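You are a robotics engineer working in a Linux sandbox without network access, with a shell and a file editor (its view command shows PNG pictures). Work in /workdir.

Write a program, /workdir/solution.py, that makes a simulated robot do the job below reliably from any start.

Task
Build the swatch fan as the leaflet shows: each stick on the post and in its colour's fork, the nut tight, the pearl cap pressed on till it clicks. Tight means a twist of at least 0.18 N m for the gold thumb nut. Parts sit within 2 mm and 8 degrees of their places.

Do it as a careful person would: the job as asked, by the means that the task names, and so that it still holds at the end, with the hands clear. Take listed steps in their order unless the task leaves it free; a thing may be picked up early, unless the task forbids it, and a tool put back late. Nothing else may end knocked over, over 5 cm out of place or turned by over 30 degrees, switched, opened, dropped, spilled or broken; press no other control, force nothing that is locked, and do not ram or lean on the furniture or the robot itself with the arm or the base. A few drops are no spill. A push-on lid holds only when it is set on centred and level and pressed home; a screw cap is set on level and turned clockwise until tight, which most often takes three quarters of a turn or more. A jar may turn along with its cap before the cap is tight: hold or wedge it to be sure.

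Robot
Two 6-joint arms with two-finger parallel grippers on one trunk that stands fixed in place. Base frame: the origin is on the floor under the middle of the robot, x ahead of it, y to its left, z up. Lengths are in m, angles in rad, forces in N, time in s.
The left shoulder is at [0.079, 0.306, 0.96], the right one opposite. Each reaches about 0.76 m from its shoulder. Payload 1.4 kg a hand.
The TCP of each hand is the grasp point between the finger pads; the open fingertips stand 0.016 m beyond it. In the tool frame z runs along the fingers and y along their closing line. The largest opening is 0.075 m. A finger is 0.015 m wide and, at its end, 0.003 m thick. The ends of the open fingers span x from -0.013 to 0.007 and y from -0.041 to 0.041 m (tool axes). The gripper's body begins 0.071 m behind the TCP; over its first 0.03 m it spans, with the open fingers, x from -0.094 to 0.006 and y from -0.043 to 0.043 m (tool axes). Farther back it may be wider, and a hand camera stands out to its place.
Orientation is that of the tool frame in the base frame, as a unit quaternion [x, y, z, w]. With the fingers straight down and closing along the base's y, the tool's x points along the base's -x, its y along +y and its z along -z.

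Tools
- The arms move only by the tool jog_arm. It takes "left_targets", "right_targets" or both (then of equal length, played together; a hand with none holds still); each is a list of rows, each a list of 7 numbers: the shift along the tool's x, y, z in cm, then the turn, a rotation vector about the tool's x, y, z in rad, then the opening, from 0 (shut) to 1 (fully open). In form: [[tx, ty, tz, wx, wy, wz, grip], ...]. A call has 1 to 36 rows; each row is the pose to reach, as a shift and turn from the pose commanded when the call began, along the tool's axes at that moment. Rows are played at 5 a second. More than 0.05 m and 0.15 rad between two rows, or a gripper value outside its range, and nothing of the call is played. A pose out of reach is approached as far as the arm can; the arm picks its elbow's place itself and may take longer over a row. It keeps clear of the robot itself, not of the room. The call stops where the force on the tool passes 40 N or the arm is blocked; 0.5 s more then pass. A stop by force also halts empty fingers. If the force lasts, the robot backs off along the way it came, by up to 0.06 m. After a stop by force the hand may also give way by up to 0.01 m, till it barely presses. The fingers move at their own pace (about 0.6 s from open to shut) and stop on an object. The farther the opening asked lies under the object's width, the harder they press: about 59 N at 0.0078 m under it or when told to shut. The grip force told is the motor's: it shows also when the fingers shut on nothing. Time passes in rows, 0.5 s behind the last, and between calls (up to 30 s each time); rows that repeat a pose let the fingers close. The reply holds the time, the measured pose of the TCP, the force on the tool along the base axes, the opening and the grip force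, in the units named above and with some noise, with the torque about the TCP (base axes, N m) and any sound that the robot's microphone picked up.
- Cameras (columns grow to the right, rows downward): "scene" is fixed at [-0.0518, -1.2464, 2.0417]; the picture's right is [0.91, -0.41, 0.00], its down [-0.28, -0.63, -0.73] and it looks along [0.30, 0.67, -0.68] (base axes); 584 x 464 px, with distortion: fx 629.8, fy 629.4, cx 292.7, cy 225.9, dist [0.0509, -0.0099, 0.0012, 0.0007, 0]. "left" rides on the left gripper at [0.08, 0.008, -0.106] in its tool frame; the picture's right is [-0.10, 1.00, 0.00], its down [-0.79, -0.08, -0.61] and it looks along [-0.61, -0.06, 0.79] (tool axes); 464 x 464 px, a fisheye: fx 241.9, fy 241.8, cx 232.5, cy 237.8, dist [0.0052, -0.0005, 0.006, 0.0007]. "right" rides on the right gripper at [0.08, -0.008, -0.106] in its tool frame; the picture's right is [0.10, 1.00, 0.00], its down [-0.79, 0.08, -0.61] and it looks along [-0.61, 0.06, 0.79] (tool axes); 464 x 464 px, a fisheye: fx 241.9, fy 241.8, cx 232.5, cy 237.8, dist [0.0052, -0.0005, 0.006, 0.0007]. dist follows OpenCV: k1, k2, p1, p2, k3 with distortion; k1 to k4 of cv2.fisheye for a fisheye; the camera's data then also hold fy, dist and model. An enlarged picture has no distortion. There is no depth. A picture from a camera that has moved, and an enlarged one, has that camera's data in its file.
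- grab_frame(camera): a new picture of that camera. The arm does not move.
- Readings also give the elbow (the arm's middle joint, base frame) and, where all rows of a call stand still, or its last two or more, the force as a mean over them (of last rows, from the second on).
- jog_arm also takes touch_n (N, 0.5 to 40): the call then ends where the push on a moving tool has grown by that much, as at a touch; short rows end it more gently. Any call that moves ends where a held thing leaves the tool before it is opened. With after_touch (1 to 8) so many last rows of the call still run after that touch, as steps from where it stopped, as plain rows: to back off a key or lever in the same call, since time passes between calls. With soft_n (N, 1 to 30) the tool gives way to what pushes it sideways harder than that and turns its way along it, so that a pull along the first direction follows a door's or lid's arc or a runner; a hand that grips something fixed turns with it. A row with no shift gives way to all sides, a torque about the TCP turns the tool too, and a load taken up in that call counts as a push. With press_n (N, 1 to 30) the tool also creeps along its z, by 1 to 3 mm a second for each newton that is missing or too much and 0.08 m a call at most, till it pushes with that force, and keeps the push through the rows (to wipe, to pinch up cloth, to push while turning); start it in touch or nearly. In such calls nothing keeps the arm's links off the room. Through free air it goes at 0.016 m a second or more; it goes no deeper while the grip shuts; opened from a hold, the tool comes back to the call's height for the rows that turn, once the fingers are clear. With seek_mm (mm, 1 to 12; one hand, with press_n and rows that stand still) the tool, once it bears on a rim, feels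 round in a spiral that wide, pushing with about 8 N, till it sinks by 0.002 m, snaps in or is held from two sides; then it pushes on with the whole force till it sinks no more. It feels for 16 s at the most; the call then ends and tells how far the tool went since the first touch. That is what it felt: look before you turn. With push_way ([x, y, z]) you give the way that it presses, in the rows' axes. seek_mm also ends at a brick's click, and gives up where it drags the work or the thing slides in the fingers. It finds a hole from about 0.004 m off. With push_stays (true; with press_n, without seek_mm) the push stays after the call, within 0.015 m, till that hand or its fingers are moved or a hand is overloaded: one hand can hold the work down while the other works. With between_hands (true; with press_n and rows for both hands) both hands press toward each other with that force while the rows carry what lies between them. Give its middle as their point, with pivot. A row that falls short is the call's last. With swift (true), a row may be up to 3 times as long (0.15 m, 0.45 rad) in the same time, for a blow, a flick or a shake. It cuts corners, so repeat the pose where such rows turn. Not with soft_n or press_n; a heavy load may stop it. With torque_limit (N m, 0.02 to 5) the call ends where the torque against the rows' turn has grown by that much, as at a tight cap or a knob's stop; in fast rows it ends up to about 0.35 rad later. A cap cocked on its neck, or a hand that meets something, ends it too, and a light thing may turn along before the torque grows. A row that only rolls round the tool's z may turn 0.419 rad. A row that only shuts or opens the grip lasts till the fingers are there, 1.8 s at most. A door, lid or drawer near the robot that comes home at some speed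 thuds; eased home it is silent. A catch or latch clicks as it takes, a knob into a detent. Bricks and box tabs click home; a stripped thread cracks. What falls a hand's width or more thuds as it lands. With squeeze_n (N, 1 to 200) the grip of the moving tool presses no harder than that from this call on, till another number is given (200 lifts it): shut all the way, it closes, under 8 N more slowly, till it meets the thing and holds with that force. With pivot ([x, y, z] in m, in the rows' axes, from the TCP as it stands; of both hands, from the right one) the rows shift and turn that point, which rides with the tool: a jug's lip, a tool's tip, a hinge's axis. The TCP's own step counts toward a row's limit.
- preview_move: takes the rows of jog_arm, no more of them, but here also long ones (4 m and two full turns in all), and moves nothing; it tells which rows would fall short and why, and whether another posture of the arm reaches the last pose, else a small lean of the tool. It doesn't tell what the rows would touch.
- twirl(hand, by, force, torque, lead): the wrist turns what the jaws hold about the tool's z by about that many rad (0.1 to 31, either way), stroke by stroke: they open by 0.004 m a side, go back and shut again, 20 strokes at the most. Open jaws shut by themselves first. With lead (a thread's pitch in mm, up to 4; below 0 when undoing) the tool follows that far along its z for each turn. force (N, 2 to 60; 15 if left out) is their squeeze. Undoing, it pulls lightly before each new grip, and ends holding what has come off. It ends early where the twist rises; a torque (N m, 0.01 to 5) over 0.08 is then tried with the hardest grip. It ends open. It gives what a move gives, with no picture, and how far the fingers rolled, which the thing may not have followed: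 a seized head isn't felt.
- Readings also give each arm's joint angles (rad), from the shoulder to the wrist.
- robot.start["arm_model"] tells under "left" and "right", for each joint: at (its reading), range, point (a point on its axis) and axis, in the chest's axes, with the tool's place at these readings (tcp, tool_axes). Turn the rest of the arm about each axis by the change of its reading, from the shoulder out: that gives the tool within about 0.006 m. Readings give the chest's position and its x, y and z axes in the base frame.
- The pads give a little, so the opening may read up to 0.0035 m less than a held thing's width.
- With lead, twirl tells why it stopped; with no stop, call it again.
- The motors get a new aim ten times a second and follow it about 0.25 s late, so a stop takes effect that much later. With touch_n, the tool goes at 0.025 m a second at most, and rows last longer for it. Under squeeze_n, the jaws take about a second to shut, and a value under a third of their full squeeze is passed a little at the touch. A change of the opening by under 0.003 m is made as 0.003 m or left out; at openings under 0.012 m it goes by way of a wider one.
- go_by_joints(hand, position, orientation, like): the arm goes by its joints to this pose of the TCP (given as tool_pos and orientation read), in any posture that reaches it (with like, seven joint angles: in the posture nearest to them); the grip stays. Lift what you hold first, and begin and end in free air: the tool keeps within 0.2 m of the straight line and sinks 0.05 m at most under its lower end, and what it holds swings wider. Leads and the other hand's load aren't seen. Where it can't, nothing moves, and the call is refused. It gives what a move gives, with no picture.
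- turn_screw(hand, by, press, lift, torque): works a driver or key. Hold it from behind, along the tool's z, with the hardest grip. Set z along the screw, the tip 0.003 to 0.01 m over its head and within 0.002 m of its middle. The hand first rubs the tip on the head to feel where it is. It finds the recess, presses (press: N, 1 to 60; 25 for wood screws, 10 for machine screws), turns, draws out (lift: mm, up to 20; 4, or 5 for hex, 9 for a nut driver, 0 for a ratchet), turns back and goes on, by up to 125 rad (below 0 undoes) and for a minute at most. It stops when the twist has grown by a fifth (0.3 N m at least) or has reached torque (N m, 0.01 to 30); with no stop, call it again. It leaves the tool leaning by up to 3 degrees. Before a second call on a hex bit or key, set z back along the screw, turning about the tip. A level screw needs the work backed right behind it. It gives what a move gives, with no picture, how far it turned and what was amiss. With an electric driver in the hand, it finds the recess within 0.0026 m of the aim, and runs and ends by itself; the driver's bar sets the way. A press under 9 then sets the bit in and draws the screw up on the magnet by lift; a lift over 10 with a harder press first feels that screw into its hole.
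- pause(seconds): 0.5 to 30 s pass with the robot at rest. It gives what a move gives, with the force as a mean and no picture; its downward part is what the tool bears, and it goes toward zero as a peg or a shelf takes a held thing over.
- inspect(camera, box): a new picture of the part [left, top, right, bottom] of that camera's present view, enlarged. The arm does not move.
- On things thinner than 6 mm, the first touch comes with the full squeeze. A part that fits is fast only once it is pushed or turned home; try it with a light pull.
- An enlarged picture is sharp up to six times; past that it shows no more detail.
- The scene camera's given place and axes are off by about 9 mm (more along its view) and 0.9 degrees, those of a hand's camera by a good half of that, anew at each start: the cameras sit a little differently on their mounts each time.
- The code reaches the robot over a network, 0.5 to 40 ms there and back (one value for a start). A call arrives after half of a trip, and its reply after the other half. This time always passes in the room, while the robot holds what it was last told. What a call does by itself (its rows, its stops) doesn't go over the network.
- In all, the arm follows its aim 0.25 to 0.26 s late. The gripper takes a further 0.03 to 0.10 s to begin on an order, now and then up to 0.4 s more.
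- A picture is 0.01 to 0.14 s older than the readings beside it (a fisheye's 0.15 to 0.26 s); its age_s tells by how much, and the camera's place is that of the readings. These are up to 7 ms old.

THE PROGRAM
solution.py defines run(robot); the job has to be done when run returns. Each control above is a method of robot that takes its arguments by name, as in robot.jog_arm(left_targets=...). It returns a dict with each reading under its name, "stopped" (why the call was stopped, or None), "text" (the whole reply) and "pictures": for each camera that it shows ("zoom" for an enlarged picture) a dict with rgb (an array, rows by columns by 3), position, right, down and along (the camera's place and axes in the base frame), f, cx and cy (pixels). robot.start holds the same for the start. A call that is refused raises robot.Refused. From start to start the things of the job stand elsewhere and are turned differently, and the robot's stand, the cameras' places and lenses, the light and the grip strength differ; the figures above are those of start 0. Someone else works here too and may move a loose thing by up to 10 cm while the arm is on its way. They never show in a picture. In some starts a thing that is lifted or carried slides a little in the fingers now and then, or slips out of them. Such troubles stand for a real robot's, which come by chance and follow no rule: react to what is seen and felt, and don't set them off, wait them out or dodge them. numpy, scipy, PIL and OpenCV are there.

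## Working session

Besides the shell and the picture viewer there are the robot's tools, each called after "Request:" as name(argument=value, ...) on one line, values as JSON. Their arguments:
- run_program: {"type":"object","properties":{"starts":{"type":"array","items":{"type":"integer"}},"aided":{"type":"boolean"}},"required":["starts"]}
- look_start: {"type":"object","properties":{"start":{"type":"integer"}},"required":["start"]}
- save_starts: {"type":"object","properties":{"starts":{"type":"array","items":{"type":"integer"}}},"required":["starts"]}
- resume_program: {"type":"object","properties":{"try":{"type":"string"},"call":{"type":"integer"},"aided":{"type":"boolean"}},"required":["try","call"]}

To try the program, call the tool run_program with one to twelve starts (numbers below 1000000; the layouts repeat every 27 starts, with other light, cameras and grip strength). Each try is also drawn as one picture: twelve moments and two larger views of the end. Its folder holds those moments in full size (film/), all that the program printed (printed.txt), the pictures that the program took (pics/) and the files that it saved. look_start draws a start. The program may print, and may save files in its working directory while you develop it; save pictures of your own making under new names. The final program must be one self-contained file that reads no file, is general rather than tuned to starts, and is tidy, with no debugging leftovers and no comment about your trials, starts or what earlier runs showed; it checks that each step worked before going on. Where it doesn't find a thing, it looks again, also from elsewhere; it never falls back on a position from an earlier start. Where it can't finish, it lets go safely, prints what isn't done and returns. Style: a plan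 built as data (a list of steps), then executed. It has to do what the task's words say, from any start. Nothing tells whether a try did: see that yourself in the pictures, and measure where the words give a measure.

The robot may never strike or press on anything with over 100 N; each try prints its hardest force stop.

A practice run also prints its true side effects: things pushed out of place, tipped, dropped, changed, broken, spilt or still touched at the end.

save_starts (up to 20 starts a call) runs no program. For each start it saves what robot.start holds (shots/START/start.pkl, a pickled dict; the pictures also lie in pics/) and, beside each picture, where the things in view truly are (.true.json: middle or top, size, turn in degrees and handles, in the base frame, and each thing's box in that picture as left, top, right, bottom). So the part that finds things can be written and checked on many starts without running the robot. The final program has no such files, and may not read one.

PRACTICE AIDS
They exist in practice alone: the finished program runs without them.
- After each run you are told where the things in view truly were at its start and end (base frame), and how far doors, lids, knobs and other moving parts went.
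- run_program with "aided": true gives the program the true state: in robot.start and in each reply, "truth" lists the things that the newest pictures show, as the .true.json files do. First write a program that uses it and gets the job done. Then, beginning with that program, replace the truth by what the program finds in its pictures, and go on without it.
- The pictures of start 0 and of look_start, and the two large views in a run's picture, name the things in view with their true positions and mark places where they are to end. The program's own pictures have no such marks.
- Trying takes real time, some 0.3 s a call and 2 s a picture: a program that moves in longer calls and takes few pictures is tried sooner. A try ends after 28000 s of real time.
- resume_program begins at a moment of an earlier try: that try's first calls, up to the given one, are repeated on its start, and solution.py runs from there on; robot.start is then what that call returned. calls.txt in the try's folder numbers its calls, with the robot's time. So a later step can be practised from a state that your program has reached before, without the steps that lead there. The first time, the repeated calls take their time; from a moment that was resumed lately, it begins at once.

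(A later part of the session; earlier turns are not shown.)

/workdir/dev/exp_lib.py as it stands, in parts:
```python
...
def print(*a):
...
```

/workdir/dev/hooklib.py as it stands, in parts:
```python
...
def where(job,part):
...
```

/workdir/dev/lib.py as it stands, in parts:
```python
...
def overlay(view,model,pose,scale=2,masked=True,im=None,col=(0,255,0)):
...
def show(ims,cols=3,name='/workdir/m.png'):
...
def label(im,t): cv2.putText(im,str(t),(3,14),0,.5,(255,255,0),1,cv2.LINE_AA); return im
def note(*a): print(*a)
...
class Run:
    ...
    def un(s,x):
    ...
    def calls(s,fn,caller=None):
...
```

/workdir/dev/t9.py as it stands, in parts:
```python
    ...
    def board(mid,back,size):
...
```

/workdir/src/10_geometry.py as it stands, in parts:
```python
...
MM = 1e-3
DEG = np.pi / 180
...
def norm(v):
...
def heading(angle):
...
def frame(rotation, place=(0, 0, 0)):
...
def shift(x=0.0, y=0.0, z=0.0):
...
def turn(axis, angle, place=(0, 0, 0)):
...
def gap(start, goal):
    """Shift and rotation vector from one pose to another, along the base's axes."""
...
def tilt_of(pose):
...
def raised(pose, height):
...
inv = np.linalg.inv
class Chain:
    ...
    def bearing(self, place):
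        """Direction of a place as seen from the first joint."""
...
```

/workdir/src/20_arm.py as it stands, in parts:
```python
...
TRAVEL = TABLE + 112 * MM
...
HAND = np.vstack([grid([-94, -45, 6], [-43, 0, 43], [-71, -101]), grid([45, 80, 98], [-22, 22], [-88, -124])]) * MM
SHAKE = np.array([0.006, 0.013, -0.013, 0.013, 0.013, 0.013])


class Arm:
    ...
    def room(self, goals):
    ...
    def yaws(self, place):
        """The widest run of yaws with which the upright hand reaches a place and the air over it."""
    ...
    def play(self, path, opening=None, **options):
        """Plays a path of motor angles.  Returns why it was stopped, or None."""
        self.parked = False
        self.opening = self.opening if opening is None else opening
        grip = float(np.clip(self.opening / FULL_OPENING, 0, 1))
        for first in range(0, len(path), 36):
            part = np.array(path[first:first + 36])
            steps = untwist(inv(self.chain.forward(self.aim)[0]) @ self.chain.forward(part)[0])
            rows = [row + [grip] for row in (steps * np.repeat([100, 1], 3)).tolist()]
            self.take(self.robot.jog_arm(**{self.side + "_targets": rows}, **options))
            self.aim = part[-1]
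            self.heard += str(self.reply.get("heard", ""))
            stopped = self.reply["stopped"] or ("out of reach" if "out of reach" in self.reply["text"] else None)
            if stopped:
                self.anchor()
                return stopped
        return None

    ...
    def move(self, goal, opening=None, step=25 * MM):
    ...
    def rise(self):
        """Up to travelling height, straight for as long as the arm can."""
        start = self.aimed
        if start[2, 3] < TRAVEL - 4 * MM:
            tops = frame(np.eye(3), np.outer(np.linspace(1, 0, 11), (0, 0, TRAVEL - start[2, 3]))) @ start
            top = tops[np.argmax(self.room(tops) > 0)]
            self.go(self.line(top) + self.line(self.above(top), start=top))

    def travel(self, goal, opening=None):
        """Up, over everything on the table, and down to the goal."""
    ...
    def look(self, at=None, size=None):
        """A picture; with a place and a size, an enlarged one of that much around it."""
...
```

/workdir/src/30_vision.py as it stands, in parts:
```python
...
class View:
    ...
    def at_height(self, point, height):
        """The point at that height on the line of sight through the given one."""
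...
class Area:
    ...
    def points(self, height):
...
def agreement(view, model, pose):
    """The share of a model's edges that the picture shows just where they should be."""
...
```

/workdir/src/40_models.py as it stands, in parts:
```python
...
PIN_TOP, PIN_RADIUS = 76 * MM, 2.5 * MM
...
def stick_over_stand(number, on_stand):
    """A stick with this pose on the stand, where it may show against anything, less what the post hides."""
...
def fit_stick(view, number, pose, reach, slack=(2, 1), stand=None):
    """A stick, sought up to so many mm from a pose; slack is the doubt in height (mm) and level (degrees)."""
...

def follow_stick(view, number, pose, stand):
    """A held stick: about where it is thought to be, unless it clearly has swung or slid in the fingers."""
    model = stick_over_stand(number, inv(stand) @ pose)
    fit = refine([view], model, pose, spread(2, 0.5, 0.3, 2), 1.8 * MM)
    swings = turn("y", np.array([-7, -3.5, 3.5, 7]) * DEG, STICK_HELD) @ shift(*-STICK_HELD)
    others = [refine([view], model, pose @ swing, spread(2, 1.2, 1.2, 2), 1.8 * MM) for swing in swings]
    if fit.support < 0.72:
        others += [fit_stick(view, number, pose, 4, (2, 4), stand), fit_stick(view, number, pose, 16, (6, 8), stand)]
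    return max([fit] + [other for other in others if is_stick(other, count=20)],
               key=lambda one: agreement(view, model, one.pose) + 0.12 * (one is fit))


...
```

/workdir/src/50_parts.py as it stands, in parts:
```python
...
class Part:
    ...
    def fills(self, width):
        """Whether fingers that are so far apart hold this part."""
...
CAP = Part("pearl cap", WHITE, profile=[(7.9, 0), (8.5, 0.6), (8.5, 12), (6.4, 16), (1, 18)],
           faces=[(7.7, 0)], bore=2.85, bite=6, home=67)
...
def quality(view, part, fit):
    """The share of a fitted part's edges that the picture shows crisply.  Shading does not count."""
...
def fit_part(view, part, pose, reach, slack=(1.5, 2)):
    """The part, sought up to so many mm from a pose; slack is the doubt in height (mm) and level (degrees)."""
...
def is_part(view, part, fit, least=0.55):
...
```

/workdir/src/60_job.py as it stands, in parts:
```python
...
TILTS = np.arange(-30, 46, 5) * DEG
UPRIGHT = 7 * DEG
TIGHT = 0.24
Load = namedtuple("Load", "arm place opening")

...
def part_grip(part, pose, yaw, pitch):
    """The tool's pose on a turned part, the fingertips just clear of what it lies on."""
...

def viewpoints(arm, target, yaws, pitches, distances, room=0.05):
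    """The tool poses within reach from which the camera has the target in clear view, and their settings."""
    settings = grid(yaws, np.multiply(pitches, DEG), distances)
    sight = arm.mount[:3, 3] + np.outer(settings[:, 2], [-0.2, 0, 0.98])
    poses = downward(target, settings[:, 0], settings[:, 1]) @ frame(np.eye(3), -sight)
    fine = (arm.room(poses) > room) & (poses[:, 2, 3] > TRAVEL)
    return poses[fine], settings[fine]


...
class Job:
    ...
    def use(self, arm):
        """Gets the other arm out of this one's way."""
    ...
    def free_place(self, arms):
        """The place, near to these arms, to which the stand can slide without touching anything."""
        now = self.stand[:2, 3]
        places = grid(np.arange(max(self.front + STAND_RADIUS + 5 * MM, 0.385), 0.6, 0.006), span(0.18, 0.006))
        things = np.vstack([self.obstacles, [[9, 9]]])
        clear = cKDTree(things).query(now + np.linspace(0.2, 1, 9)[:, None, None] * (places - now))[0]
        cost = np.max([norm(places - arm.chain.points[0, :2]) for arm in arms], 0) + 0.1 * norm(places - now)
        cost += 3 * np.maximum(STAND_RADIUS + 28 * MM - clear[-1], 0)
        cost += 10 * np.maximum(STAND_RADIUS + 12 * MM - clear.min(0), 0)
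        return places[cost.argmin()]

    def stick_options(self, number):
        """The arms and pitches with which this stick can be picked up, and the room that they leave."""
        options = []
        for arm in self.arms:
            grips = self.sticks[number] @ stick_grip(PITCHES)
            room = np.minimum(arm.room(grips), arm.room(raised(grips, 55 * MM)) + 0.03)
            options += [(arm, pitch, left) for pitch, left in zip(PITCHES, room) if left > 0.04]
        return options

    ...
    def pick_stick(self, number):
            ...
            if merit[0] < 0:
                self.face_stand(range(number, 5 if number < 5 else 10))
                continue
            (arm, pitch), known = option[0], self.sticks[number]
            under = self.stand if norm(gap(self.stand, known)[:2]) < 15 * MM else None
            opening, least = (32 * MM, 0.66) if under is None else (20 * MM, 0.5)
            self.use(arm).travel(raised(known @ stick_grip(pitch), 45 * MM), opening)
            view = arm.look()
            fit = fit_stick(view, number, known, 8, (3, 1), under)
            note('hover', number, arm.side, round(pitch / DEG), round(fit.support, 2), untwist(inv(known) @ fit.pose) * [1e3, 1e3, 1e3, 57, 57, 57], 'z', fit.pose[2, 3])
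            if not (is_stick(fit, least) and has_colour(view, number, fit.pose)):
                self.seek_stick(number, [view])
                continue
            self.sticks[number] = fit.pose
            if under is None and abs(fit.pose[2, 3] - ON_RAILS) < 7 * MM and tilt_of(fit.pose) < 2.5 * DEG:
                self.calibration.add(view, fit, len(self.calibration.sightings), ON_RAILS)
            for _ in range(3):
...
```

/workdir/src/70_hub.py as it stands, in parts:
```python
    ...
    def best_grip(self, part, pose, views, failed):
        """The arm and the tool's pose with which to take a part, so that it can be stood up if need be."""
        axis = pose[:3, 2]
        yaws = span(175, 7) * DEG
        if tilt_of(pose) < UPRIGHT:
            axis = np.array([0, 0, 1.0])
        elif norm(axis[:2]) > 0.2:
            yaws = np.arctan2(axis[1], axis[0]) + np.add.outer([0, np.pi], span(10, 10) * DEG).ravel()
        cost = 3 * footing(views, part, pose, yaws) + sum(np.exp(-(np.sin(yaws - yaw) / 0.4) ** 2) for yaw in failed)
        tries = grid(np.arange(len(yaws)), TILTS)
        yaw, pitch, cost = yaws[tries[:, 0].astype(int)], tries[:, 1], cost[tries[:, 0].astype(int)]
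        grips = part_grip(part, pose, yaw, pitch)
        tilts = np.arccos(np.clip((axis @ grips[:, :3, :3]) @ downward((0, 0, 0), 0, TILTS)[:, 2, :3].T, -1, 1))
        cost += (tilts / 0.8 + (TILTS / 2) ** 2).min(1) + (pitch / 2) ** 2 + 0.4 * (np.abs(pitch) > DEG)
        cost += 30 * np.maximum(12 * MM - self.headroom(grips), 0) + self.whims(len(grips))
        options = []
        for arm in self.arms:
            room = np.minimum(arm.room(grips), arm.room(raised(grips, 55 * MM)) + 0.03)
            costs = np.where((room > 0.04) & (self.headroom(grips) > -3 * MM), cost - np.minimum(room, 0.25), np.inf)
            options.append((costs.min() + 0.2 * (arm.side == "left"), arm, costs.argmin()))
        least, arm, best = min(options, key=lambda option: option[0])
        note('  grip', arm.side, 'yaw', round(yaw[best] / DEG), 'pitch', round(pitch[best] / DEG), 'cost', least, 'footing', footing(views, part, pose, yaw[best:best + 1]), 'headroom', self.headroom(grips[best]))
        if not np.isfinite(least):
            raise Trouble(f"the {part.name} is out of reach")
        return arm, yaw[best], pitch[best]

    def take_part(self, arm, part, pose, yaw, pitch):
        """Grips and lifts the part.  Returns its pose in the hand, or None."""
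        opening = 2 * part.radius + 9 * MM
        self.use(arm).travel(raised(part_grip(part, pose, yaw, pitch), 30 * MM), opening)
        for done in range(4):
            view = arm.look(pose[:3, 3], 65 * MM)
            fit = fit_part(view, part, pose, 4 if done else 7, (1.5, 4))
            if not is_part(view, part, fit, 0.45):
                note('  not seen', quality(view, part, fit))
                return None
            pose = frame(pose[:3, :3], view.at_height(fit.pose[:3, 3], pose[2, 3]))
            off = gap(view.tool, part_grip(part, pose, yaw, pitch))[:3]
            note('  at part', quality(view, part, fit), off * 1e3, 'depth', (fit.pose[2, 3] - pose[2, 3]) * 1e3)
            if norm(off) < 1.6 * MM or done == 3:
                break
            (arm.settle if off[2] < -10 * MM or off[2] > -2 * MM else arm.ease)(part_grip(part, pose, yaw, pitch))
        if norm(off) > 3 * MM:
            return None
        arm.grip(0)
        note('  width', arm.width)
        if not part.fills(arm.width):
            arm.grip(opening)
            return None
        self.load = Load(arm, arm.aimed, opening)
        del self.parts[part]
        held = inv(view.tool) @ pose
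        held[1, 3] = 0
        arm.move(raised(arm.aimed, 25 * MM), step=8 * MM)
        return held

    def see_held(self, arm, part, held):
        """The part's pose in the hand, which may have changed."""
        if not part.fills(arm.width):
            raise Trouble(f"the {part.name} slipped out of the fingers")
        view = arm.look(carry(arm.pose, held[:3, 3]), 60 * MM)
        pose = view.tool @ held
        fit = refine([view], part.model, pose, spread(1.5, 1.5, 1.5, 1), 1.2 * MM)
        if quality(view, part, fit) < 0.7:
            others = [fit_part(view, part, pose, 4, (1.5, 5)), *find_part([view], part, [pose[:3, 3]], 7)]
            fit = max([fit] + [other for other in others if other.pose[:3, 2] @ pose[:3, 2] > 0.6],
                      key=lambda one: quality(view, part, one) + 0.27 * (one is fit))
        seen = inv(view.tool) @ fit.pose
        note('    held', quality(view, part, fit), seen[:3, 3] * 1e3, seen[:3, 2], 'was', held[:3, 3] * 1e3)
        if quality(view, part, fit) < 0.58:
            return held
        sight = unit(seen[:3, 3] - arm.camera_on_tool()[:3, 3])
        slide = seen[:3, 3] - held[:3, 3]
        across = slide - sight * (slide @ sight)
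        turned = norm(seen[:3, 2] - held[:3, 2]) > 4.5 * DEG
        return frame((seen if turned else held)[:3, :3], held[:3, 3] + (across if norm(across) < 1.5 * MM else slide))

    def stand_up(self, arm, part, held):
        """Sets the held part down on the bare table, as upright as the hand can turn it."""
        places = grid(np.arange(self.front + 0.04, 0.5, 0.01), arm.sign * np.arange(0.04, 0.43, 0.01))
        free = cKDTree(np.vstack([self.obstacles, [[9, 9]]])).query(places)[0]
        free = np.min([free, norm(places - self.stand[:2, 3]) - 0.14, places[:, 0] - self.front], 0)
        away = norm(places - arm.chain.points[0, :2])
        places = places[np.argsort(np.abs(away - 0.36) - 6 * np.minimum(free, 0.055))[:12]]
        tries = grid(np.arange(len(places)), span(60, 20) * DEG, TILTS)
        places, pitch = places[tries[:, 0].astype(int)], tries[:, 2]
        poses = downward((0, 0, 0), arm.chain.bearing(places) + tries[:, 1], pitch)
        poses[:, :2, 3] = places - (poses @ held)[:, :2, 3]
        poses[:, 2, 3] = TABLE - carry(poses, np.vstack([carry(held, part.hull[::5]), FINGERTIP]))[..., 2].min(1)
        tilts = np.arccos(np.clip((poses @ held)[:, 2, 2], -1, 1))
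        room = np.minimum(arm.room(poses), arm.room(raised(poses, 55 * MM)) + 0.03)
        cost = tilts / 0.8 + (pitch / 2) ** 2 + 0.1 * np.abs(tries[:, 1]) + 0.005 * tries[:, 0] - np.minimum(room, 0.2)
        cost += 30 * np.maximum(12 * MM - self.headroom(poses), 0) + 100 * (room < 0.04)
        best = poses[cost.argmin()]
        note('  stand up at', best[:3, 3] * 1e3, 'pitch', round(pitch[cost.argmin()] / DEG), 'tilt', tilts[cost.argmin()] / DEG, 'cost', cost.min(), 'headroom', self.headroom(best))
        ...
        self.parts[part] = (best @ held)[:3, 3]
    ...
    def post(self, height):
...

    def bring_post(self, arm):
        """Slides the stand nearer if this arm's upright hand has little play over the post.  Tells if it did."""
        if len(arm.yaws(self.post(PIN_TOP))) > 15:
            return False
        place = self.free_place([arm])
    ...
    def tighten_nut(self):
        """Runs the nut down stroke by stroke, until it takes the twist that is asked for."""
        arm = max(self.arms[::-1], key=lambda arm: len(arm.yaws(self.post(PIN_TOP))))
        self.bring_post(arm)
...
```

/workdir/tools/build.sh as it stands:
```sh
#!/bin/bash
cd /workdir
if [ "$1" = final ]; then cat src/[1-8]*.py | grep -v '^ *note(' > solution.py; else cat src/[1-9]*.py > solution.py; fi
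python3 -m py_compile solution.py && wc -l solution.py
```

```bash
cd /workdir/dev; cat lib.py; cat rec.py; sed -n '1,200p' ../src/30_vision.py | grep -n "^def \|^class \|    def "; sed -n '200,290p' ../src/30_vision.py
```

```text
import glob,pickle,json,sys,time,os
exec(compile(''.join(open(f).read() for f in sorted(glob.glob('/workdir/src/[1-8]*.py'))),'all','exec'))
np.set_printoptions(precision=3,suppress=True,linewidth=200)
class Fake:
    def __init__(s,start): s.start=start
def overlay(view,model,pose,scale=2,masked=True,im=None,col=(0,255,0)):
    if im is None: im=cv2.resize(np.clip(view.image,0,255).astype(np.uint8),None,fx=scale,fy=scale,interpolation=cv2.INTER_CUBIC)
    E=visible_edges(view,model,pose,masked)
    for p in view.pixels(carry(pose,E[:,:3])): cv2.circle(im,tuple(np.round(((p+.5)*scale-.5)*8).astype(int)),6,col,-1,cv2.LINE_AA,3)
    return im
def show(ims,cols=3,name='/workdir/m.png'):
    h=max(i.shape[0] for i in ims); w=max(i.shape[1] for i in ims); ims=[np.pad(i,((0,h-i.shape[0]),(0,w-i.shape[1]),(0,0))) for i in ims]
    while len(ims)%cols: ims.append(0*ims[0])
    cv2.imwrite(name,np.vstack([np.hstack(ims[i:i+cols]) for i in range(0,len(ims),cols)])[:,:,::-1])
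def label(im,t): cv2.putText(im,str(t),(3,14),0,.5,(255,255,0),1,cv2.LINE_AA); return im
def note(*a): print(*a)
class Done(BaseException): pass
class Replay:
    """Answers calls from a recorded run, in order; raises Done at the given call or where the calls differ."""
    class Refused(Exception): pass
    def __init__(s,run,until=10**9):
        s.log=pickle.load(open(f'/workdir/runs/{run}/log.pkl','rb')); s.start=s.log[0][2]; s.i=0; s.until=until
    def __getattr__(s,name):
        def call(**kw):
            s.i+=1
            if s.i>s.until or s.i>=len(s.log) or s.log[s.i][0]!=name: raise Done(f'{s.i} {name}')
            if 'refused' in s.log[s.i][2]: raise s.Refused(s.log[s.i][2]['refused'])
            return s.log[s.i][2]
        return call
def replay(name,until=10**9,quiet=True,own=True):
    """Runs the run's own solution.py on its log; returns its namespace and the frames' locals at the stop."""
    src=open(f'/workdir/runs/{name}/solution.py').read().split('# ---- dev tail')[0]; ns={'note':(lambda *a:None) if quiet else print,'__name__':'sol'}
    if own: exec(compile(src,'sol','exec'),ns)
    else: ns=globals(); ns['note']=(lambda *a:None) if quiet else print
    try: ns['run'](Replay(name,until))
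    except BaseException as e:
        tb=e.__traceback__; loc={}
        if not isinstance(e,Done): import traceback; traceback.print_exc()
        while tb: loc[tb.tb_frame.f_code.co_name]=dict(tb.tb_frame.f_locals); tb=tb.tb_next
        return ns,loc
    return ns,{}
class _Un(pickle.Unpickler):
    def persistent_load(s,n): return None if n=='_robot' else globals()[n]
    def find_class(s,m,n): return globals()[n] if n in ('Sighting','Load','Fit') else super().find_class(m,n)
def snap(path): return _Un(open(glob.glob('/workdir/runs/'+path)[0],'rb')).load()[0]
def views_of(run,arm):
    """All pictures of that arm in a run, as Views under the arm's calibration: {picture number: (view, truth)}"""
    out={}; n=-1
    for name,kw,r in pickle.load(open(f'/workdir/runs/{run}/log.pkl','rb')):
        if arm.side+'_tool_pos' in r: arm.take(r)
        if r.get('pictures'):
            n+=1
            if kw.get('camera')==arm.side: out[n]=(View(list(r['pictures'].values())[0],arm),{t['name']:t for t in r.get('truth',[])})
    return out
class Run:
    def __init__(s,name):
        s.name=name; s.log=pickle.load(open(f'/workdir/runs/{name}/log.pkl','rb')); s.rec=pickle.load(open(f'/workdir/runs/{name}/rec.pkl','rb')); s.arms={k:Arm(Fake(s.log[0][2]),k) for k in('left','right')}
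        s.picno={}; n=-1
        for i,e in enumerate(s.log):
            if e[2].get('pictures'): n+=1; s.picno[i]=n
    def un(s,x):
        import copy
        if isinstance(x,dict) and 'view' in x:
            a=copy.copy(s.arms[x['side']]); i=x['view']; j=i
            while x['side']+'_tool_pos' not in s.log[j][2] or (j>0 and s.log[j][0] in('grab_frame','inspect')): j-=1
            while j>0 and s.log[j][0]=='jog_arm' and x['side']+'_targets' not in s.log[j][1]: j-=1
            a.take(s.log[j][2]); a.errors,a.mount,a.gain=x['errors'],x['mount'],x['gain']
            v=View(list(s.log[i][2]['pictures'].values())[0],a); v.truth={t['name']:t for t in s.log[i][2].get('truth',[])}; v.tag=f'{s.name[9:]}:{s.picno[i]}'; return v
        if isinstance(x,dict) and 'part' in x: return globals()[x['part']]
        if isinstance(x,dict) and 'fit' in x: return Fit(*x['fit'])
        if isinstance(x,list): return [s.un(y) for y in x]
        return x
    def calls(s,fn,caller=None):
        for e in s.rec:
            if e['fn']==fn and (caller is None or e['caller'] in caller.split()): yield e
def runs(pat='024'): return [d.split('/')[-2] for d in sorted(glob.glob(f'/workdir/runs/{pat}*/rec.pkl'))]
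def pmap(f,xs):
    import multiprocessing as mp
    cv2.setNumThreads(1)
    with mp.Pool(2) as p: return p.map(f,xs,1)
MD=np.array([1e3,1e3,1e3,57.3,57.3,57.3])
"""rec.py RUN...: replays a run with its own code and records the vision calls."""
from lib import *
import copy
def record(name):
    src=open(f'/workdir/runs/{name}/solution.py').read().split('# ---- dev tail')[0]; ns={'note':lambda *a:None,'__name__':'sol'}
    exec(compile(src,'sol','exec'),ns); R=Replay(name); out=[]; depth=[0]
    init=ns['View'].__init__
    def vinit(s,p,a): init(s,p,a); s.call=R.i
    ns['View'].__init__=vinit
    def pack(x):
        if isinstance(x,ns['View']): a=x.arm; return {'view':x.call,'side':a.side,'errors':a.errors.copy(),'mount':a.mount.copy(),'gain':a.gain.copy()}
        if isinstance(x,ns['Part']): return {'part':[k for k in('COVER','NUT','CAP') if ns[k] is x][0]}
        if isinstance(x,ns['Fit']): return {'fit':tuple(x)}
        if isinstance(x,(list,tuple)): return [pack(y) for y in x]
        if isinstance(x,np.ndarray): return x.copy()
        return x if isinstance(x,(int,float,str,type(None),np.floating,np.bool_,np.integer)) else None
    def wrapf(k):
        f=ns[k]
        def g(*a,**kw):
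            fr=sys._getframe(1); e=None
            if not depth[0]:
                e=dict(fn=k,caller=fr.f_code.co_name,caller2=fr.f_back.f_code.co_name,args=pack(a),kw=kw,loc={q:pack(v) for q,v in fr.f_locals.items() if q in('held','number','reach','done','count')})
                j=fr.f_locals.get('self')
                if j is not None: e.update(stand=pack(j.stand),laid=j.laid)
            depth[0]+=1
            try: r=f(*a,**kw)
            finally: depth[0]-=1
            if e: e['res']=pack(r); out.append(e)
            return r
        ns[k]=g
    for k in('follow_stick','fit_stand','fit_stick','find_stand','find_stick','fit_part','find_part','round_spots','footing','clutter','quality'): wrapf(k)
    try: ns['run'](R)
    except Done as e: print('stopped at',e)
    pickle.dump(out,open(f'/workdir/runs/{name}/rec.pkl','wb')); print(name,len(out),R.i,len(R.log))
for n in sys.argv[1:]: record(n)
9:def given_pose(picture):
14:def sample(image, pixels):
21:def blur(image, sigma):
25:class Lens:
26:    def __init__(self, picture):
33:    def project(self, points):
43:    def shows(self, points):
48:class View:
51:    def __init__(self, picture, arm):
64:    def update(self):
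70:    def tool(self):
75:    def camera(self):
79:    def eye(self):
83:    def image(self):
86:    def pixels(self, points):
89:    def sees(self, points):
103:    def at_height(self, point, height):
107:    def plan_view(self, area, height):
112:    def balance(self):
122:class Area:
125:    def __init__(self, xs, ys, cell):
128:    def points(self, height):
131:    def kernel_points(self, radius):
135:    def peaks(self, score, count, apart):
145:def correlate(image, kernel):
154:def edges(points, outward, along, contrast, weight=1.0):
160:def circle(middle, radius, count, contrast, weight=1.0):
165:def straight(start, end, count, outward, contrast, weight=1.0):
171:def placed(pose, model_edges):
178:def behind(points, eye, pose, xs, half_width):
186:def visible_edges(view, model, pose, masked=True):
191:def search(view, model, pose, offsets, depth, masked=True, most=90):
    seen = inv(view.camera) @ poses
    inside, outside = (sample(image, view.lens.project(carry(seen, found[:, :3] + side * depth * found[:, 3:6])))
                       for side in (-1, 1))
    contrast, step = found[:, 9:12], inside - outside
    along = (step * unit(contrast)).sum(-1)
    stray = norm(step - along[..., None] * unit(contrast))
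    share = np.clip((along - 0.5 * stray) / (0.5 * norm(contrast) + 1e-6), -0.3, 1)
    share = np.where(norm(contrast) > 0, share, np.minimum(norm(step) / 30, 1))
    scores = share @ found[:, 12] / found[:, 12].sum()
    return poses[scores.argmax()], scores.max()


def trace(image, lens, seen, found, reach):
    """For each edge sample: the edge's pixel in the picture, its normal, and how clear it is."""
    points = carry(seen, found[:, :3])
    pixels = lens.project(points)
    outward, along = (lens.project(points + 1e-4 * found[:, i:i + 3] @ seen[:3, :3].T) - pixels for i in (3, 6))
    along = unit(along)
    normal = along[:, ::-1] * [1, -1]
    normal *= np.where((normal * outward).sum(1) < 0, -1, 1)[:, None]
    steps = span(reach + 2, 0.5)
    lines = pixels[:, None] + steps[:, None] * normal[:, None]
    profile = sum(sample(image, lines + side * along[:, None]) for side in (-0.8, 0, 0.8)) / 3
    slope = -2 * ndimage.gaussian_filter1d(profile, 1.2, axis=1, order=1, mode="nearest")
    contrast = found[:, 9:12]
    slope = np.where(norm(contrast)[:, None] > 0, (slope * unit(contrast)[:, None]).sum(-1), norm(slope))
    peak = (slope[:, 1:-1] >= slope[:, :-2]) & (slope[:, 1:-1] > slope[:, 2:])
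    merit = np.where(peak, np.minimum(slope[:, 1:-1], 40), 0) * np.exp(-(steps[1:-1] / reach) ** 2 / 2)
    rows, best = np.arange(len(found)), merit.argmax(1) + 1
    before, top, after = (slope[rows, best + i] for i in (-1, 0, 1))
    distance = steps[best] + np.clip(0.25 * (before - after) / np.minimum(before - 2 * top + after, -1e-6), -0.5, 0.5)
    clear = np.clip((top - 2.5) / 12, 0, 1) * (merit.max(1) > 0)
    return pixels + distance[:, None] * normal, normal, clear


def refine(views, model, pose, spread, reach=3 * MM, expected=None, masked=True):
    """Fits a model to the edges in the views.  spread tells how far it may be from the expected pose."""
    expected = pose if expected is None else expected
    prior = np.diag(1 / np.asarray(spread) ** 2)
    images, cameras = [view.image for view in views], [inv(view.camera) for view in views]
    information, support, count = np.zeros((6, 6)), 0.0, 0
    for shrink in (1.0, 0.7, 0.45, 0.3, 0.2, 0.2):
        traces = []
        for view, image, to_camera in zip(views, images, cameras):
            found = visible_edges(view, model, pose, masked)
            scale = view.lens.focal[0] / norm(view.eye - pose[:3, 3])
            pixels = max(shrink * reach * scale, 1.3, 0.4 * MM * scale)
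            if len(found) > 3:
                traces.append((view.lens, to_camera, found, pixels, max(0.35, 0.15 * MM * scale),
                               *trace(image, view.lens, to_camera @ pose, found, pixels)))
        if not traces:
            return Fit(pose, np.zeros((6, 6)), 0.0, 0)
        for _ in range(3):
            information, slope, good, total, count = np.zeros((6, 6)), np.zeros(6), 0.0, 0.0, 0
            nudged = pose @ twist(np.vstack([np.zeros(6), 1e-6 * np.eye(6)]))
            for lens, to_camera, found, pixels, noise, target, normal, clear in traces:
                off = ((lens.project(carry(to_camera @ nudged, found[:, :3])) - target) * normal).sum(-1)
                rate, off = (off[1:] - off[0]).T * 1e6, off[0]
                weight = clear * found[:, 12] / (1 + (off / (0.45 * pixels)) ** 2) ** 2 / (2 * noise) ** 2
                information += rate.T @ (rate * weight[:, None])
                slope += rate.T @ (weight * off)
                near = (clear > 0.1) & (np.abs(off) < 2.2 * noise)
                good, total, count = good + found[near, 12].sum(), total + found[:, 12].sum(), count + near.sum()
            step = np.linalg.solve(information + prior, slope + prior @ untwist(inv(expected) @ pose))
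            pose, support = pose @ twist(-step), good / total
    return Fit(pose, information, support, count)


def agreement(view, model, pose):
    """The share of a model's edges that the picture shows just where they should be."""
    found = visible_edges(view, model, pose)
    if len(found) < 8:
        return 0.0
    target, normal, clear = trace(view.image, view.lens, inv(view.camera) @ pose, found, 1.5)
    off = ((view.pixels(carry(pose, found[:, :3])) - target) * normal).sum(1)
    return np.average(clear * np.exp(-(off / 0.6) ** 2), weights=found[:, 12])


def spread(xy, z, tilt, yaw):
    """Allowed errors of a pose, from mm and degrees."""
    return np.r_[np.array([xy, xy, z]) * MM, np.array([tilt, tilt, yaw]) * DEG]


def nudges(xy, z=(0,), yaw=(0,)):
    """Offsets for a search, from mm and degrees."""
    return grid(xy, xy, z, [0], [0], yaw) * np.repeat([MM, DEG], 3)
```

```bash
cd /workdir/dev; export OMP_NUM_THREADS=1 OPENBLAS_NUM_THREADS=1; (timeout 560 python rec.py 029_start118 &  timeout 560 python rec.py 029_start111; wait)
```

```text
029_start111 656 853 854
029_start118 801 1011 1012
```

```bash
cd /workdir/dev; export OMP_NUM_THREADS=1 OPENBLAS_NUM_THREADS=1; cat > v1.py <<'E'
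from lib import *
R=Run('029_start118')
for e in R.calls('fit_stick','pick_stick'):
    view,number,pose,reach,slack,stand=R.un(e['args'])
    if stand is None or reach<8: continue
    fit=R.un(e['res']); model=stick_over_stand(number,inv(stand)@fit.pose)
    line=f"{view.tag} level {fit.support:.2f} {agreement(view,model,fit.pose):.2f} |"
    for ang in (-10,5,10,15):
        sw=fit.pose@turn('y',ang*DEG)
        f=fit_stick(view,number,sw,reach,(3,4),stand)
        line+=f" {ang}: {f.support:.2f} {agreement(view,model,f.pose):.2f} t{tilt_of(f.pose)/DEG:.1f} z{f.pose[2,3]*1e3:.1f} |"
    print(line)
E
python v1.py; cat > v2.py <<'E'
from lib import *
R=Run('029_start118'); ims=[]
for e in R.calls('fit_part','take_part'):
    view,part,pose,reach,slack=R.un(e['args'])
    if part is not CAP: continue
    fit=R.un(e['res']); q=quality(view,part,fit)
    if is_part(view,part,fit,0.45): continue
    f=fit_part(view,part,pose,15,(1.5,4))
    print(view.tag, e['loc'].get('done'), 'q %.2f -> %.2f'%(q,quality(view,part,f)), 'sup %.2f'%f.support, (view.at_height(f.pose[:3,3],pose[2,3])-pose[:3,3])*1e3, is_part(view,part,f,0.45))
    ims.append(label(cv2.resize(overlay(view,part.model,f.pose,1),(280,280)),view.tag))
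show(ims[:20],5)
E
python v2.py
```

```text
118:28 level 0.75 0.65 | -10: 0.70 0.60 t4.8 z784.0 | 5: 1.00 0.92 t13.1 z786.8 | 10: 1.00 0.93 t13.3 z787.2 | 15: 1.00 0.93 t13.3 z787.2 |
118:30 level 0.74 0.65 | -10: 0.76 0.60 t4.5 z783.8 | 5: 1.00 0.92 t12.9 z786.5 | 10: 0.99 0.92 t13.1 z786.8 | 15: 1.00 0.92 t13.2 z787.0 |
118:32 level 0.77 0.63 | -10: 0.77 0.57 t5.4 z783.1 | 5: 1.00 0.92 t13.0 z785.9 | 10: 1.00 0.92 t13.0 z786.0 | 15: 1.00 0.93 t13.1 z786.2 |
118:34 level 0.79 0.63 | -10: 0.71 0.60 t5.7 z782.1 | 5: 0.99 0.90 t12.5 z785.0 | 10: 0.99 0.90 t12.6 z785.5 | 15: 1.00 0.91 t12.8 z785.8 |
118:36 level 0.77 0.66 | -10: 0.74 0.59 t5.6 z783.0 | 5: 1.00 0.92 t12.6 z785.6 | 10: 1.00 0.93 t12.8 z786.0 | 15: 1.00 0.93 t12.8 z785.9 |
118:39 level 0.77 0.63 | -10: 0.73 0.61 t5.0 z784.5 | 5: 1.00 0.91 t13.0 z786.3 | 10: 1.00 0.91 t13.1 z786.5 | 15: 0.99 0.91 t13.2 z786.9 |
118:41 level 0.76 0.68 | -10: 0.74 0.61 t5.1 z783.8 | 5: 1.00 0.92 t12.9 z785.5 | 10: 1.00 0.93 t13.0 z785.8 | 15: 0.99 0.93 t13.1 z786.0 |
118:43 level 0.78 0.65 | -10: 0.71 0.59 t5.5 z784.2 | 5: 1.00 0.91 t13.0 z786.3 | 10: 1.00 0.91 t13.1 z786.2 | 15: 0.99 0.91 t13.2 z786.4 |
118:45 level 0.76 0.65 | -10: 0.74 0.56 t5.2 z784.7 | 5: 1.00 0.93 t13.1 z786.6 | 10: 1.00 0.93 t13.2 z786.8 | 15: 0.98 0.93 t13.2 z786.9 |
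118:47 level 0.77 0.67 | -10: 0.72 0.57 t3.8 z784.0 | 5: 1.00 0.92 t13.1 z787.0 | 10: 1.00 0.92 t13.2 z787.2 | 15: 0.99 0.93 t13.3 z787.3 |
118:50 level 0.78 0.65 | -10: 0.72 0.60 t5.4 z783.7 | 5: 1.00 0.92 t12.9 z786.6 | 10: 1.00 0.93 t13.0 z786.7 | 15: 1.00 0.93 t13.0 z786.8 |
118:52 level 0.80 0.67 | -10: 0.75 0.57 t5.7 z783.4 | 5: 1.00 0.93 t12.8 z785.7 | 10: 1.00 0.93 t12.9 z785.8 | 15: 1.00 0.93 t13.0 z786.0 |
118:55 level 0.80 0.67 | -10: 0.74 0.59 t5.0 z784.5 | 5: 1.00 0.93 t13.0 z786.7 | 10: 1.00 0.94 t13.1 z786.9 | 15: 1.00 0.94 t13.2 z787.0 |
118:57 level 0.80 0.69 | -10: 0.71 0.56 t4.0 z784.5 | 5: 1.00 0.94 t13.1 z786.6 | 10: 1.00 0.94 t13.2 z786.8 | 15: 1.00 0.94 t13.3 z786.9 |
118:59 level 0.78 0.68 | -10: 0.70 0.55 t4.4 z783.9 | 5: 1.00 0.92 t13.1 z786.1 | 10: 1.00 0.92 t13.2 z786.5 | 15: 1.00 0.92 t13.3 z786.4 |
118:63 level 1.00 0.89 | -10: 1.00 0.89 t0.3 z765.2 | 5: 1.00 0.91 t0.7 z766.1 | 10: 0.92 0.83 t3.3 z767.7 | 15: 0.88 0.79 t11.1 z768.1 |
118:239 0 q 0.08 -> 0.89 sup 0.95 [ 7.679 13.603  0.   ] True
118:249 0 q 0.22 -> 0.98 sup 1.00 [10.828  4.237  0.   ] True
118:252 0 q 0.32 -> 0.32 sup 0.48 [5.694 1.841 0.   ] False
118:255 0 q 0.35 -> 0.95 sup 1.00 [11.486  4.075  0.   ] True
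118:258 0 q 0.33 -> 0.33 sup 0.48 [7.451 2.429 0.   ] False
118:261 0 q 0.26 -> 0.87 sup 0.87 [11.229  4.307  0.   ] True
118:264 0 q 0.34 -> 0.34 sup 0.65 [7.033 6.69  0.   ] False
118:267 0 q 0.25 -> 1.00 sup 1.00 [11.383  4.375  0.   ] True
118:273 0 q 0.21 -> 0.84 sup 0.85 [11.932  4.503  0.   ] True
118:276 0 q 0.15 -> 0.97 sup 0.97 [11.002  3.949  0.   ] True
118:279 0 q 0.36 -> 0.36 sup 0.60 [6.211 3.99  0.   ] False
118:289 1 q 0.88 -> 0.88 sup 0.88 [ 2.549 -3.714  0.   ] False
118:292 0 q 0.40 -> 0.39 sup 0.69 [2.772 8.508 0.   ] False
118:295 0 q 0.33 -> 0.33 sup 0.60 [6.564 5.832 0.   ] False
118:305 1 q 0.79 -> 0.79 sup 0.79 [ 2.209 -3.333  0.   ] False
118:311 0 q 0.40 -> 0.40 sup 0.67 [4.835 7.449 0.   ] False
118:314 0 q 0.30 -> 0.30 sup 0.54 [6.785 3.484 0.   ] False
118:318 1 q 0.90 -> 0.90 sup 0.90 [ 1.101 -2.983  0.   ] False
```

View /workdir/m.png

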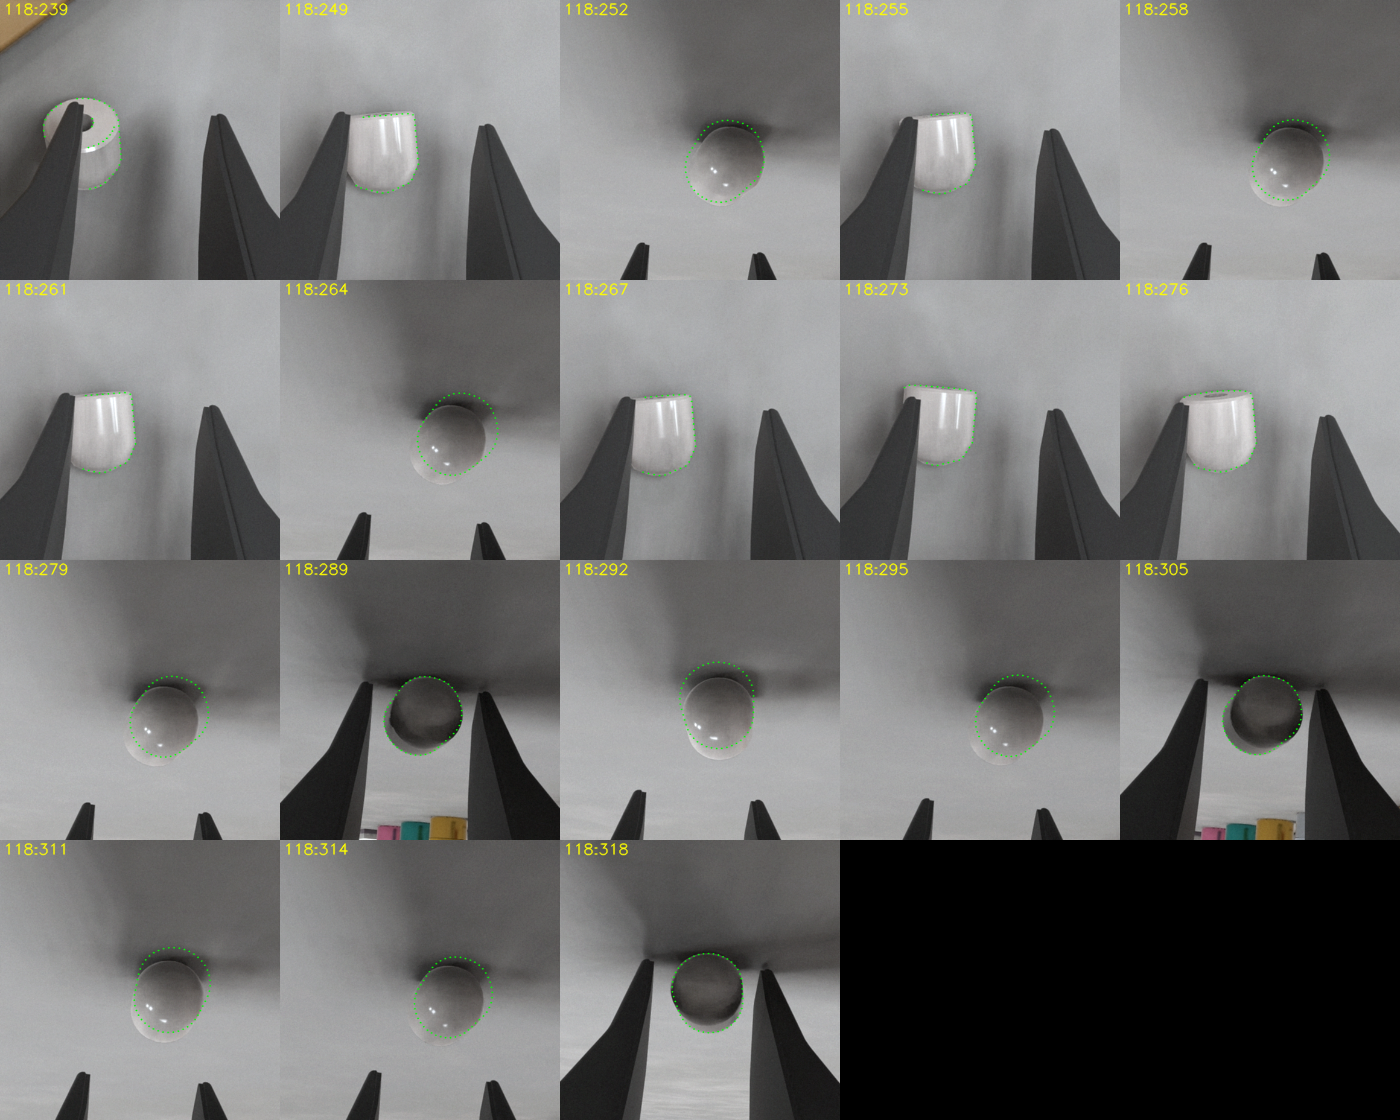

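```bash
cd /workdir; cp -r src /tmp/src_029; python3 - <<'E'
from tools.ed import sub
sub('20_arm.py',[
("SHAKE = np.array([0.006, 0.013, -0.013, 0.013, 0.013, 0.013])\n",
 "SHAKE = np.array([0.006, 0.013, -0.013, 0.013, 0.013, 0.013])\nLEAST_BEND, BENDING = 0.47, np.array([0, -0.58, 1, -0.42, 0, 0])\n"),
('''        """Plays a path of motor angles.  Returns why it was stopped, or None."""''',
 '''        """Plays a path of motor angles, the elbow never quite stretched.  Returns why it was stopped, or None."""'''),
("""            part = np.array(path[first:first + 36])
""","""            part = np.array(path[first:first + 36])
            part += np.maximum(LEAST_BEND - part[:, 2:3], 0) * BENDING
"""),
("""np.outer(np.linspace(1, 0, 11), (0, 0, TRAVEL - start[2, 3]))) @ start
            top = tops[np.argmax(self.room(tops) > 0)]
""","""np.outer(np.linspace(0, 1, 11), (0, 0, TRAVEL - start[2, 3]))) @ start
            top = tops[np.flatnonzero(self.room(tops) > 0).max(initial=0)]
"""),
])
sub('40_models.py',[
('''def follow_stick(''','''def fit_lying(view, number, pose, stand):
    """A stick that lies about as in the pose, or leans because one of its ends has caught on something."""
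    fit = fit_stick(view, number, pose, 8, (3, 1), stand)
    if fit.support > 0.9:
        return fit
    leaning = [fit_stick(view, number, fit.pose @ turn("y", lean * DEG), 8, (3, 4), stand) for lean in (-8, 10)]
    return max([fit] + leaning, key=lambda one: one.support + 0.12 * (one is fit))


def follow_stick('''),
])
sub('60_job.py',[
("fit = fit_stick(view, number, known, 8, (3, 1), under)","fit = fit_lying(view, number, known, under)"),
("""        cost = np.max([norm(places - arm.chain.points[0, :2]) for arm in arms], 0) + 0.1 * norm(places - now)
""","""        cost = np.max([np.maximum(norm(places - arm.chain.points[0, :2]), 0.43) for arm in arms], 0)
        cost += 0.1 * norm(places - now)
"""),
("UPRIGHT = 7 * DEG\n","UPRIGHT = 7 * DEG\nBACKED_OFF = shift(z=-30 * MM)\n"),
('''def viewpoints(''','''def landing(tilts):
    """The cost of setting a part down so tilted.  If it cannot right itself, it is best laid on its side."""
    return np.where(tilts < 36 * DEG, (tilts / 0.8) ** 2, 1.8 + np.abs(tilts - 85 * DEG))


def viewpoints('''),
])
sub('70_hub.py',[
("""        if tilt_of(pose) < UPRIGHT:
            axis = np.array([0, 0, 1.0])
        elif norm(axis[:2]) > 0.2:
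""","""        if norm(axis[:2]) > 0.2:
"""),
("""        cost += (tilts / 0.8 + (TILTS / 2) ** 2).min(1) + (pitch / 2) ** 2 + 0.4 * (np.abs(pitch) > DEG)
""","""        cost += (landing(tilts) + (TILTS / 2) ** 2).min(1) + (1.4 * pitch) ** 2
        cost += 0.4 * (np.abs(pitch) > DEG) * (tilt_of(pose) < UPRIGHT)
"""),
("""            room = np.minimum(arm.room(grips), arm.room(raised(grips, 55 * MM)) + 0.03)
            costs =""","""            room = np.min([arm.room(grips), arm.room(grips @ BACKED_OFF), arm.room(raised(grips, 55 * MM)) + 0.03], 0)
            costs ="""),
(("    def take_part(","    def see_held("),'''    def take_part(self, arm, part, pose, yaw, pitch):
        """Grips and lifts the part; a finger may stop a little high, on a board.  Returns the pose in the hand."""
        opening = 2 * part.radius + 9 * MM
        self.use(arm).travel(part_grip(part, pose, yaw, pitch) @ BACKED_OFF, opening)
        for done in range(4):
            view = arm.look(pose[:3, 3], 65 * MM)
            fit = fit_part(view, part, pose, 4 if done else 7, (1.5, 4))
            if quality(view, part, fit) < 0.45:
                fit = fit_part(view, part, pose, 15, (1.5, 4))
            if quality(view, part, fit) < 0.45 or not (done or is_part(view, part, fit, 0.45)):
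                note('  not seen', quality(view, part, fit))
                return None
            pose = frame(pose[:3, :3], view.at_height(fit.pose[:3, 3], pose[2, 3]))
            grip = part_grip(part, pose, yaw, pitch)
            off = gap(view.tool, grip)[:3]
            note('  at part', quality(view, part, fit), off * 1e3, 'depth', (fit.pose[2, 3] - pose[2, 3]) * 1e3)
            if norm(off) < 1.6 * MM or done == 3:
                break
            if not done and norm(gap(view.tool, grip @ BACKED_OFF)[:2]) > 3.5 * MM:
                arm.move(grip @ BACKED_OFF)
            (arm.ease if done and off[2] < -2 * MM else arm.settle)(grip)
        if norm(off[:2]) > 4 * MM or not -5.5 * MM < off[2] < 3.5 * MM:
            return None
        if off[2] < -2 * MM:
            arm.move(raised(arm.aimed, -off[2]))
        arm.grip(0)
        note('  width', arm.width)
        if not part.fills(arm.width):
            arm.grip(opening)
            return None
        self.load = Load(arm, arm.aimed, opening)
        del self.parts[part]
        held = inv(view.tool) @ pose
        held[1, 3] = 0
        arm.move(raised(arm.aimed, 25 * MM), step=8 * MM)
        return held

'''),
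("cost = tilts / 0.8 + (pitch / 2) ** 2 + 0.1","cost = landing(tilts) + (pitch / 2) ** 2 + 0.1"),
('''    def bring_post(self, arm):''','''    def play_at_post(self, arm):
        """How many yaws this arm's upright hand has over the post, with some reach to spare."""
        return len(arm.yaws(self.post(PIN_TOP) + 12 * MM * heading(arm.chain.bearing(self.stand[:3, 3]))))

    def bring_post(self, arm):'''),
("        if len(arm.yaws(self.post(PIN_TOP))) > 15:\n","        if self.play_at_post(arm) > 15:\n"),
("arm = max(self.arms[::-1], key=lambda arm: len(arm.yaws(self.post(PIN_TOP))))","arm = max(self.arms[::-1], key=self.play_at_post)"),
])
E
tools/build.sh; sed -n '1,95p' src/10_geometry.py; grep -n "def best_grip" -A30 src/70_hub.py
```

```text
2275 solution.py
"""Builds the swatch fan: ten sticks in their forks, hub cover, thumb nut, pearl cap.

The hands' cameras do all the measuring.  Every sighting of the fingertips, the
stand or a stick also calibrates the arms, so moves are planned in true
coordinates and then corrected by sight.  Lengths are in m, angles in rad.
"""
from collections import namedtuple
from functools import partial

import cv2
import numpy as np
from scipy import ndimage
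from scipy.spatial import cKDTree
from scipy.spatial.transform import Rotation

MM = 1e-3
DEG = np.pi / 180
TABLE = 0.74


class Trouble(Exception):
    """A step did not work out; it may be tried again."""


# ---------------------------------------------------------------- geometry

def norm(v):
    return np.linalg.norm(v, axis=-1)


def unit(v):
    return v / np.maximum(norm(v), 1e-12)[..., None]


def wrap(angle):
    return (angle + np.pi) % (2 * np.pi) - np.pi


def heading(angle):
    return np.stack([np.cos(angle), np.sin(angle), np.zeros_like(angle)], -1)


def grid(*axes):
    """All combinations of the values given for each axis, one to a row."""
    return np.stack(np.meshgrid(*axes, indexing="ij"), -1).reshape(-1, len(axes))


def span(half, step):
    count = int(round(half / step))
    return np.arange(-count, count + 1) * step


def rot(vector):
    vector = np.array(vector, float)
    return Rotation.from_rotvec(vector.reshape(-1, 3)).as_matrix().reshape(vector.shape + (3,))


def rotvec(matrix):
    return Rotation.from_matrix(matrix.reshape(-1, 3, 3)).as_rotvec().reshape(matrix.shape[:-1])


def frame(rotation, place=(0, 0, 0)):
    place = np.asarray(place, float)
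    pose = np.zeros(np.broadcast_shapes(rotation.shape[:-2], place.shape[:-1]) + (4, 4))
    pose[..., :3, :3], pose[..., :3, 3], pose[..., 3, 3] = rotation, place, 1
    return pose


def shift(x=0.0, y=0.0, z=0.0):
    return frame(np.eye(3), (x, y, z))


def turn(axis, angle, place=(0, 0, 0)):
    return frame(rot(np.multiply.outer(angle, np.eye(3)["xyz".index(axis)])), place)


def twist(vector):
    """The pose of six numbers: a shift and a rotation vector."""
    return frame(rot(vector[..., 3:]), vector[..., :3])


def untwist(pose):
    return np.concatenate([pose[..., :3, 3], rotvec(pose[..., :3, :3])], -1)


def gap(start, goal):
    """Shift and rotation vector from one pose to another, along the base's axes."""
    turned = goal[..., :3, :3] @ np.swapaxes(start[..., :3, :3], -1, -2)
    return np.concatenate([goal[..., :3, 3] - start[..., :3, 3], rotvec(turned)], -1)


def carry(pose, points):
    return np.asarray(points, float) @ np.swapaxes(pose[..., :3, :3], -1, -2) + (
        pose[:3, 3] if pose.ndim == 2 else pose[..., None, :3, 3])

65:    def best_grip(self, part, pose, views, failed):
66-        """The arm and the tool's pose with which to take a part, so that it can be stood up if need be."""
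67-        axis = pose[:3, 2]
68-        yaws = span(175, 7) * DEG
69-        if norm(axis[:2]) > 0.2:
70-            yaws = np.arctan2(axis[1], axis[0]) + np.add.outer([0, np.pi], span(10, 10) * DEG).ravel()
71-        cost = 3 * footing(views, part, pose, yaws) + sum(np.exp(-(np.sin(yaws - yaw) / 0.4) ** 2) for yaw in failed)
72-        tries = grid(np.arange(len(yaws)), TILTS)
73-        yaw, pitch, cost = yaws[tries[:, 0].astype(int)], tries[:, 1], cost[tries[:, 0].astype(int)]
74-        grips = part_grip(part, pose, yaw, pitch)
75-        tilts = np.arccos(np.clip((axis @ grips[:, :3, :3]) @ downward((0, 0, 0), 0, TILTS)[:, 2, :3].T, -1, 1))
76-        cost += (landing(tilts) + (TILTS / 2) ** 2).min(1) + (1.4 * pitch) ** 2
77-        cost += 0.4 * (np.abs(pitch) > DEG) * (tilt_of(pose) < UPRIGHT)
78-        cost += 30 * np.maximum(12 * MM - self.headroom(grips), 0) + self.whims(len(grips))
79-        options = []
80-        for arm in self.arms:
81-            room = np.min([arm.room(grips), arm.room(grips @ BACKED_OFF), arm.room(raised(grips, 55 * MM)) + 0.03], 0)
82-            costs = np.where((room > 0.04) & (self.headroom(grips) > -3 * MM), cost - np.minimum(room, 0.25), np.inf)
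83-            options.append((costs.min() + 0.2 * (arm.side == "left"), arm, costs.argmin()))
84-        least, arm, best = min(options, key=lambda option: option[0])
85-        note('  grip', arm.side, 'yaw', round(yaw[best] / DEG), 'pitch', round(pitch[best] / DEG), 'cost', least, 'footing', footing(views, part, pose, yaw[best:best + 1]), 'headroom', self.headroom(grips[best]))
86-        if not np.isfinite(least):
87-            raise Trouble(f"the {part.name} is out of reach")
88-        return arm, yaw[best], pitch[best]
89-
90-    def take_part(self, arm, part, pose, yaw, pitch):
91-        """Grips and lifts the part; a finger may stop a little high, on a board.  Returns the pose in the hand."""
92-        opening = 2 * part.radius + 9 * MM
93-        self.use(arm).travel(part_grip(part, pose, yaw, pitch) @ BACKED_OFF, opening)
94-        for done in range(4):
95-            view = arm.look(pose[:3, 3], 65 * MM)
```

```bash
cd /workdir; python3 - <<'E'
import glob,re,numpy as np
res={}
for f in glob.glob('runs/02[479]_start*/out.txt'):
    L=open(f).read().split('\n'); 
    for i,l in enumerate(L):
        if ' width ' in l and 'held' in L[i+1] and 'stand up' not in L[i+2]:
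            w=float(l.split()[-1]); v=[float(x) for x in re.findall(r'\[([^\]]*)\]',L[i+1])[1].split()]
            res.setdefault('cover' if w>.028 else 'nut' if w>.02 else 'cap',[]).append(v[2])
for k,v in res.items(): print(k,np.sort(v).round(1))
E
grep -h "feel\|landed" runs/029_start*/out.txt | awk '{print $2,$3}' | sed 's/landed.*/landed/' | sort | uniq -c | sort -k3 -n | head -30; for d in runs/029_start*; do echo $d $(awk '/landed/{printf "L"} / feel /{printf "."} /DONE put|DONE press/{printf " | "}' $d/out.txt); done
```

```text
     36 feel 0
     72 landed
     13 feel 1
      9 feel 2
      7 feel 3
      5 feel 4
      5 feel 5
      3 feel 6
      3 feel 7
      2 feel 8
      1 feel 9
      1 feel 10
runs/029_start111 LL.. | LL......... | LL... |
runs/029_start113 LL.... | LL...... | LL... |
runs/029_start115 LL. | LL...... | LL. |
runs/029_start116 LL. | LL. | LL. |
runs/029_start118 LL.... | LL.. | LL. |
runs/029_start121 LL. | LL........ | LL. |
runs/029_start122 LL. | LL.. | LL. |
runs/029_start124 LL. | LL. | LL. |
runs/029_start128 LL. | LL. | LL. |
runs/029_start129 LL. | LL. | LL. |
runs/029_start83 LL. | LL........... | LL. |
runs/029_start93 LL. | LL. | LL.. |Traceback (most recent call last):
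  File "<stdin>", line 7, in <module>
IndexError: list index out of range
```

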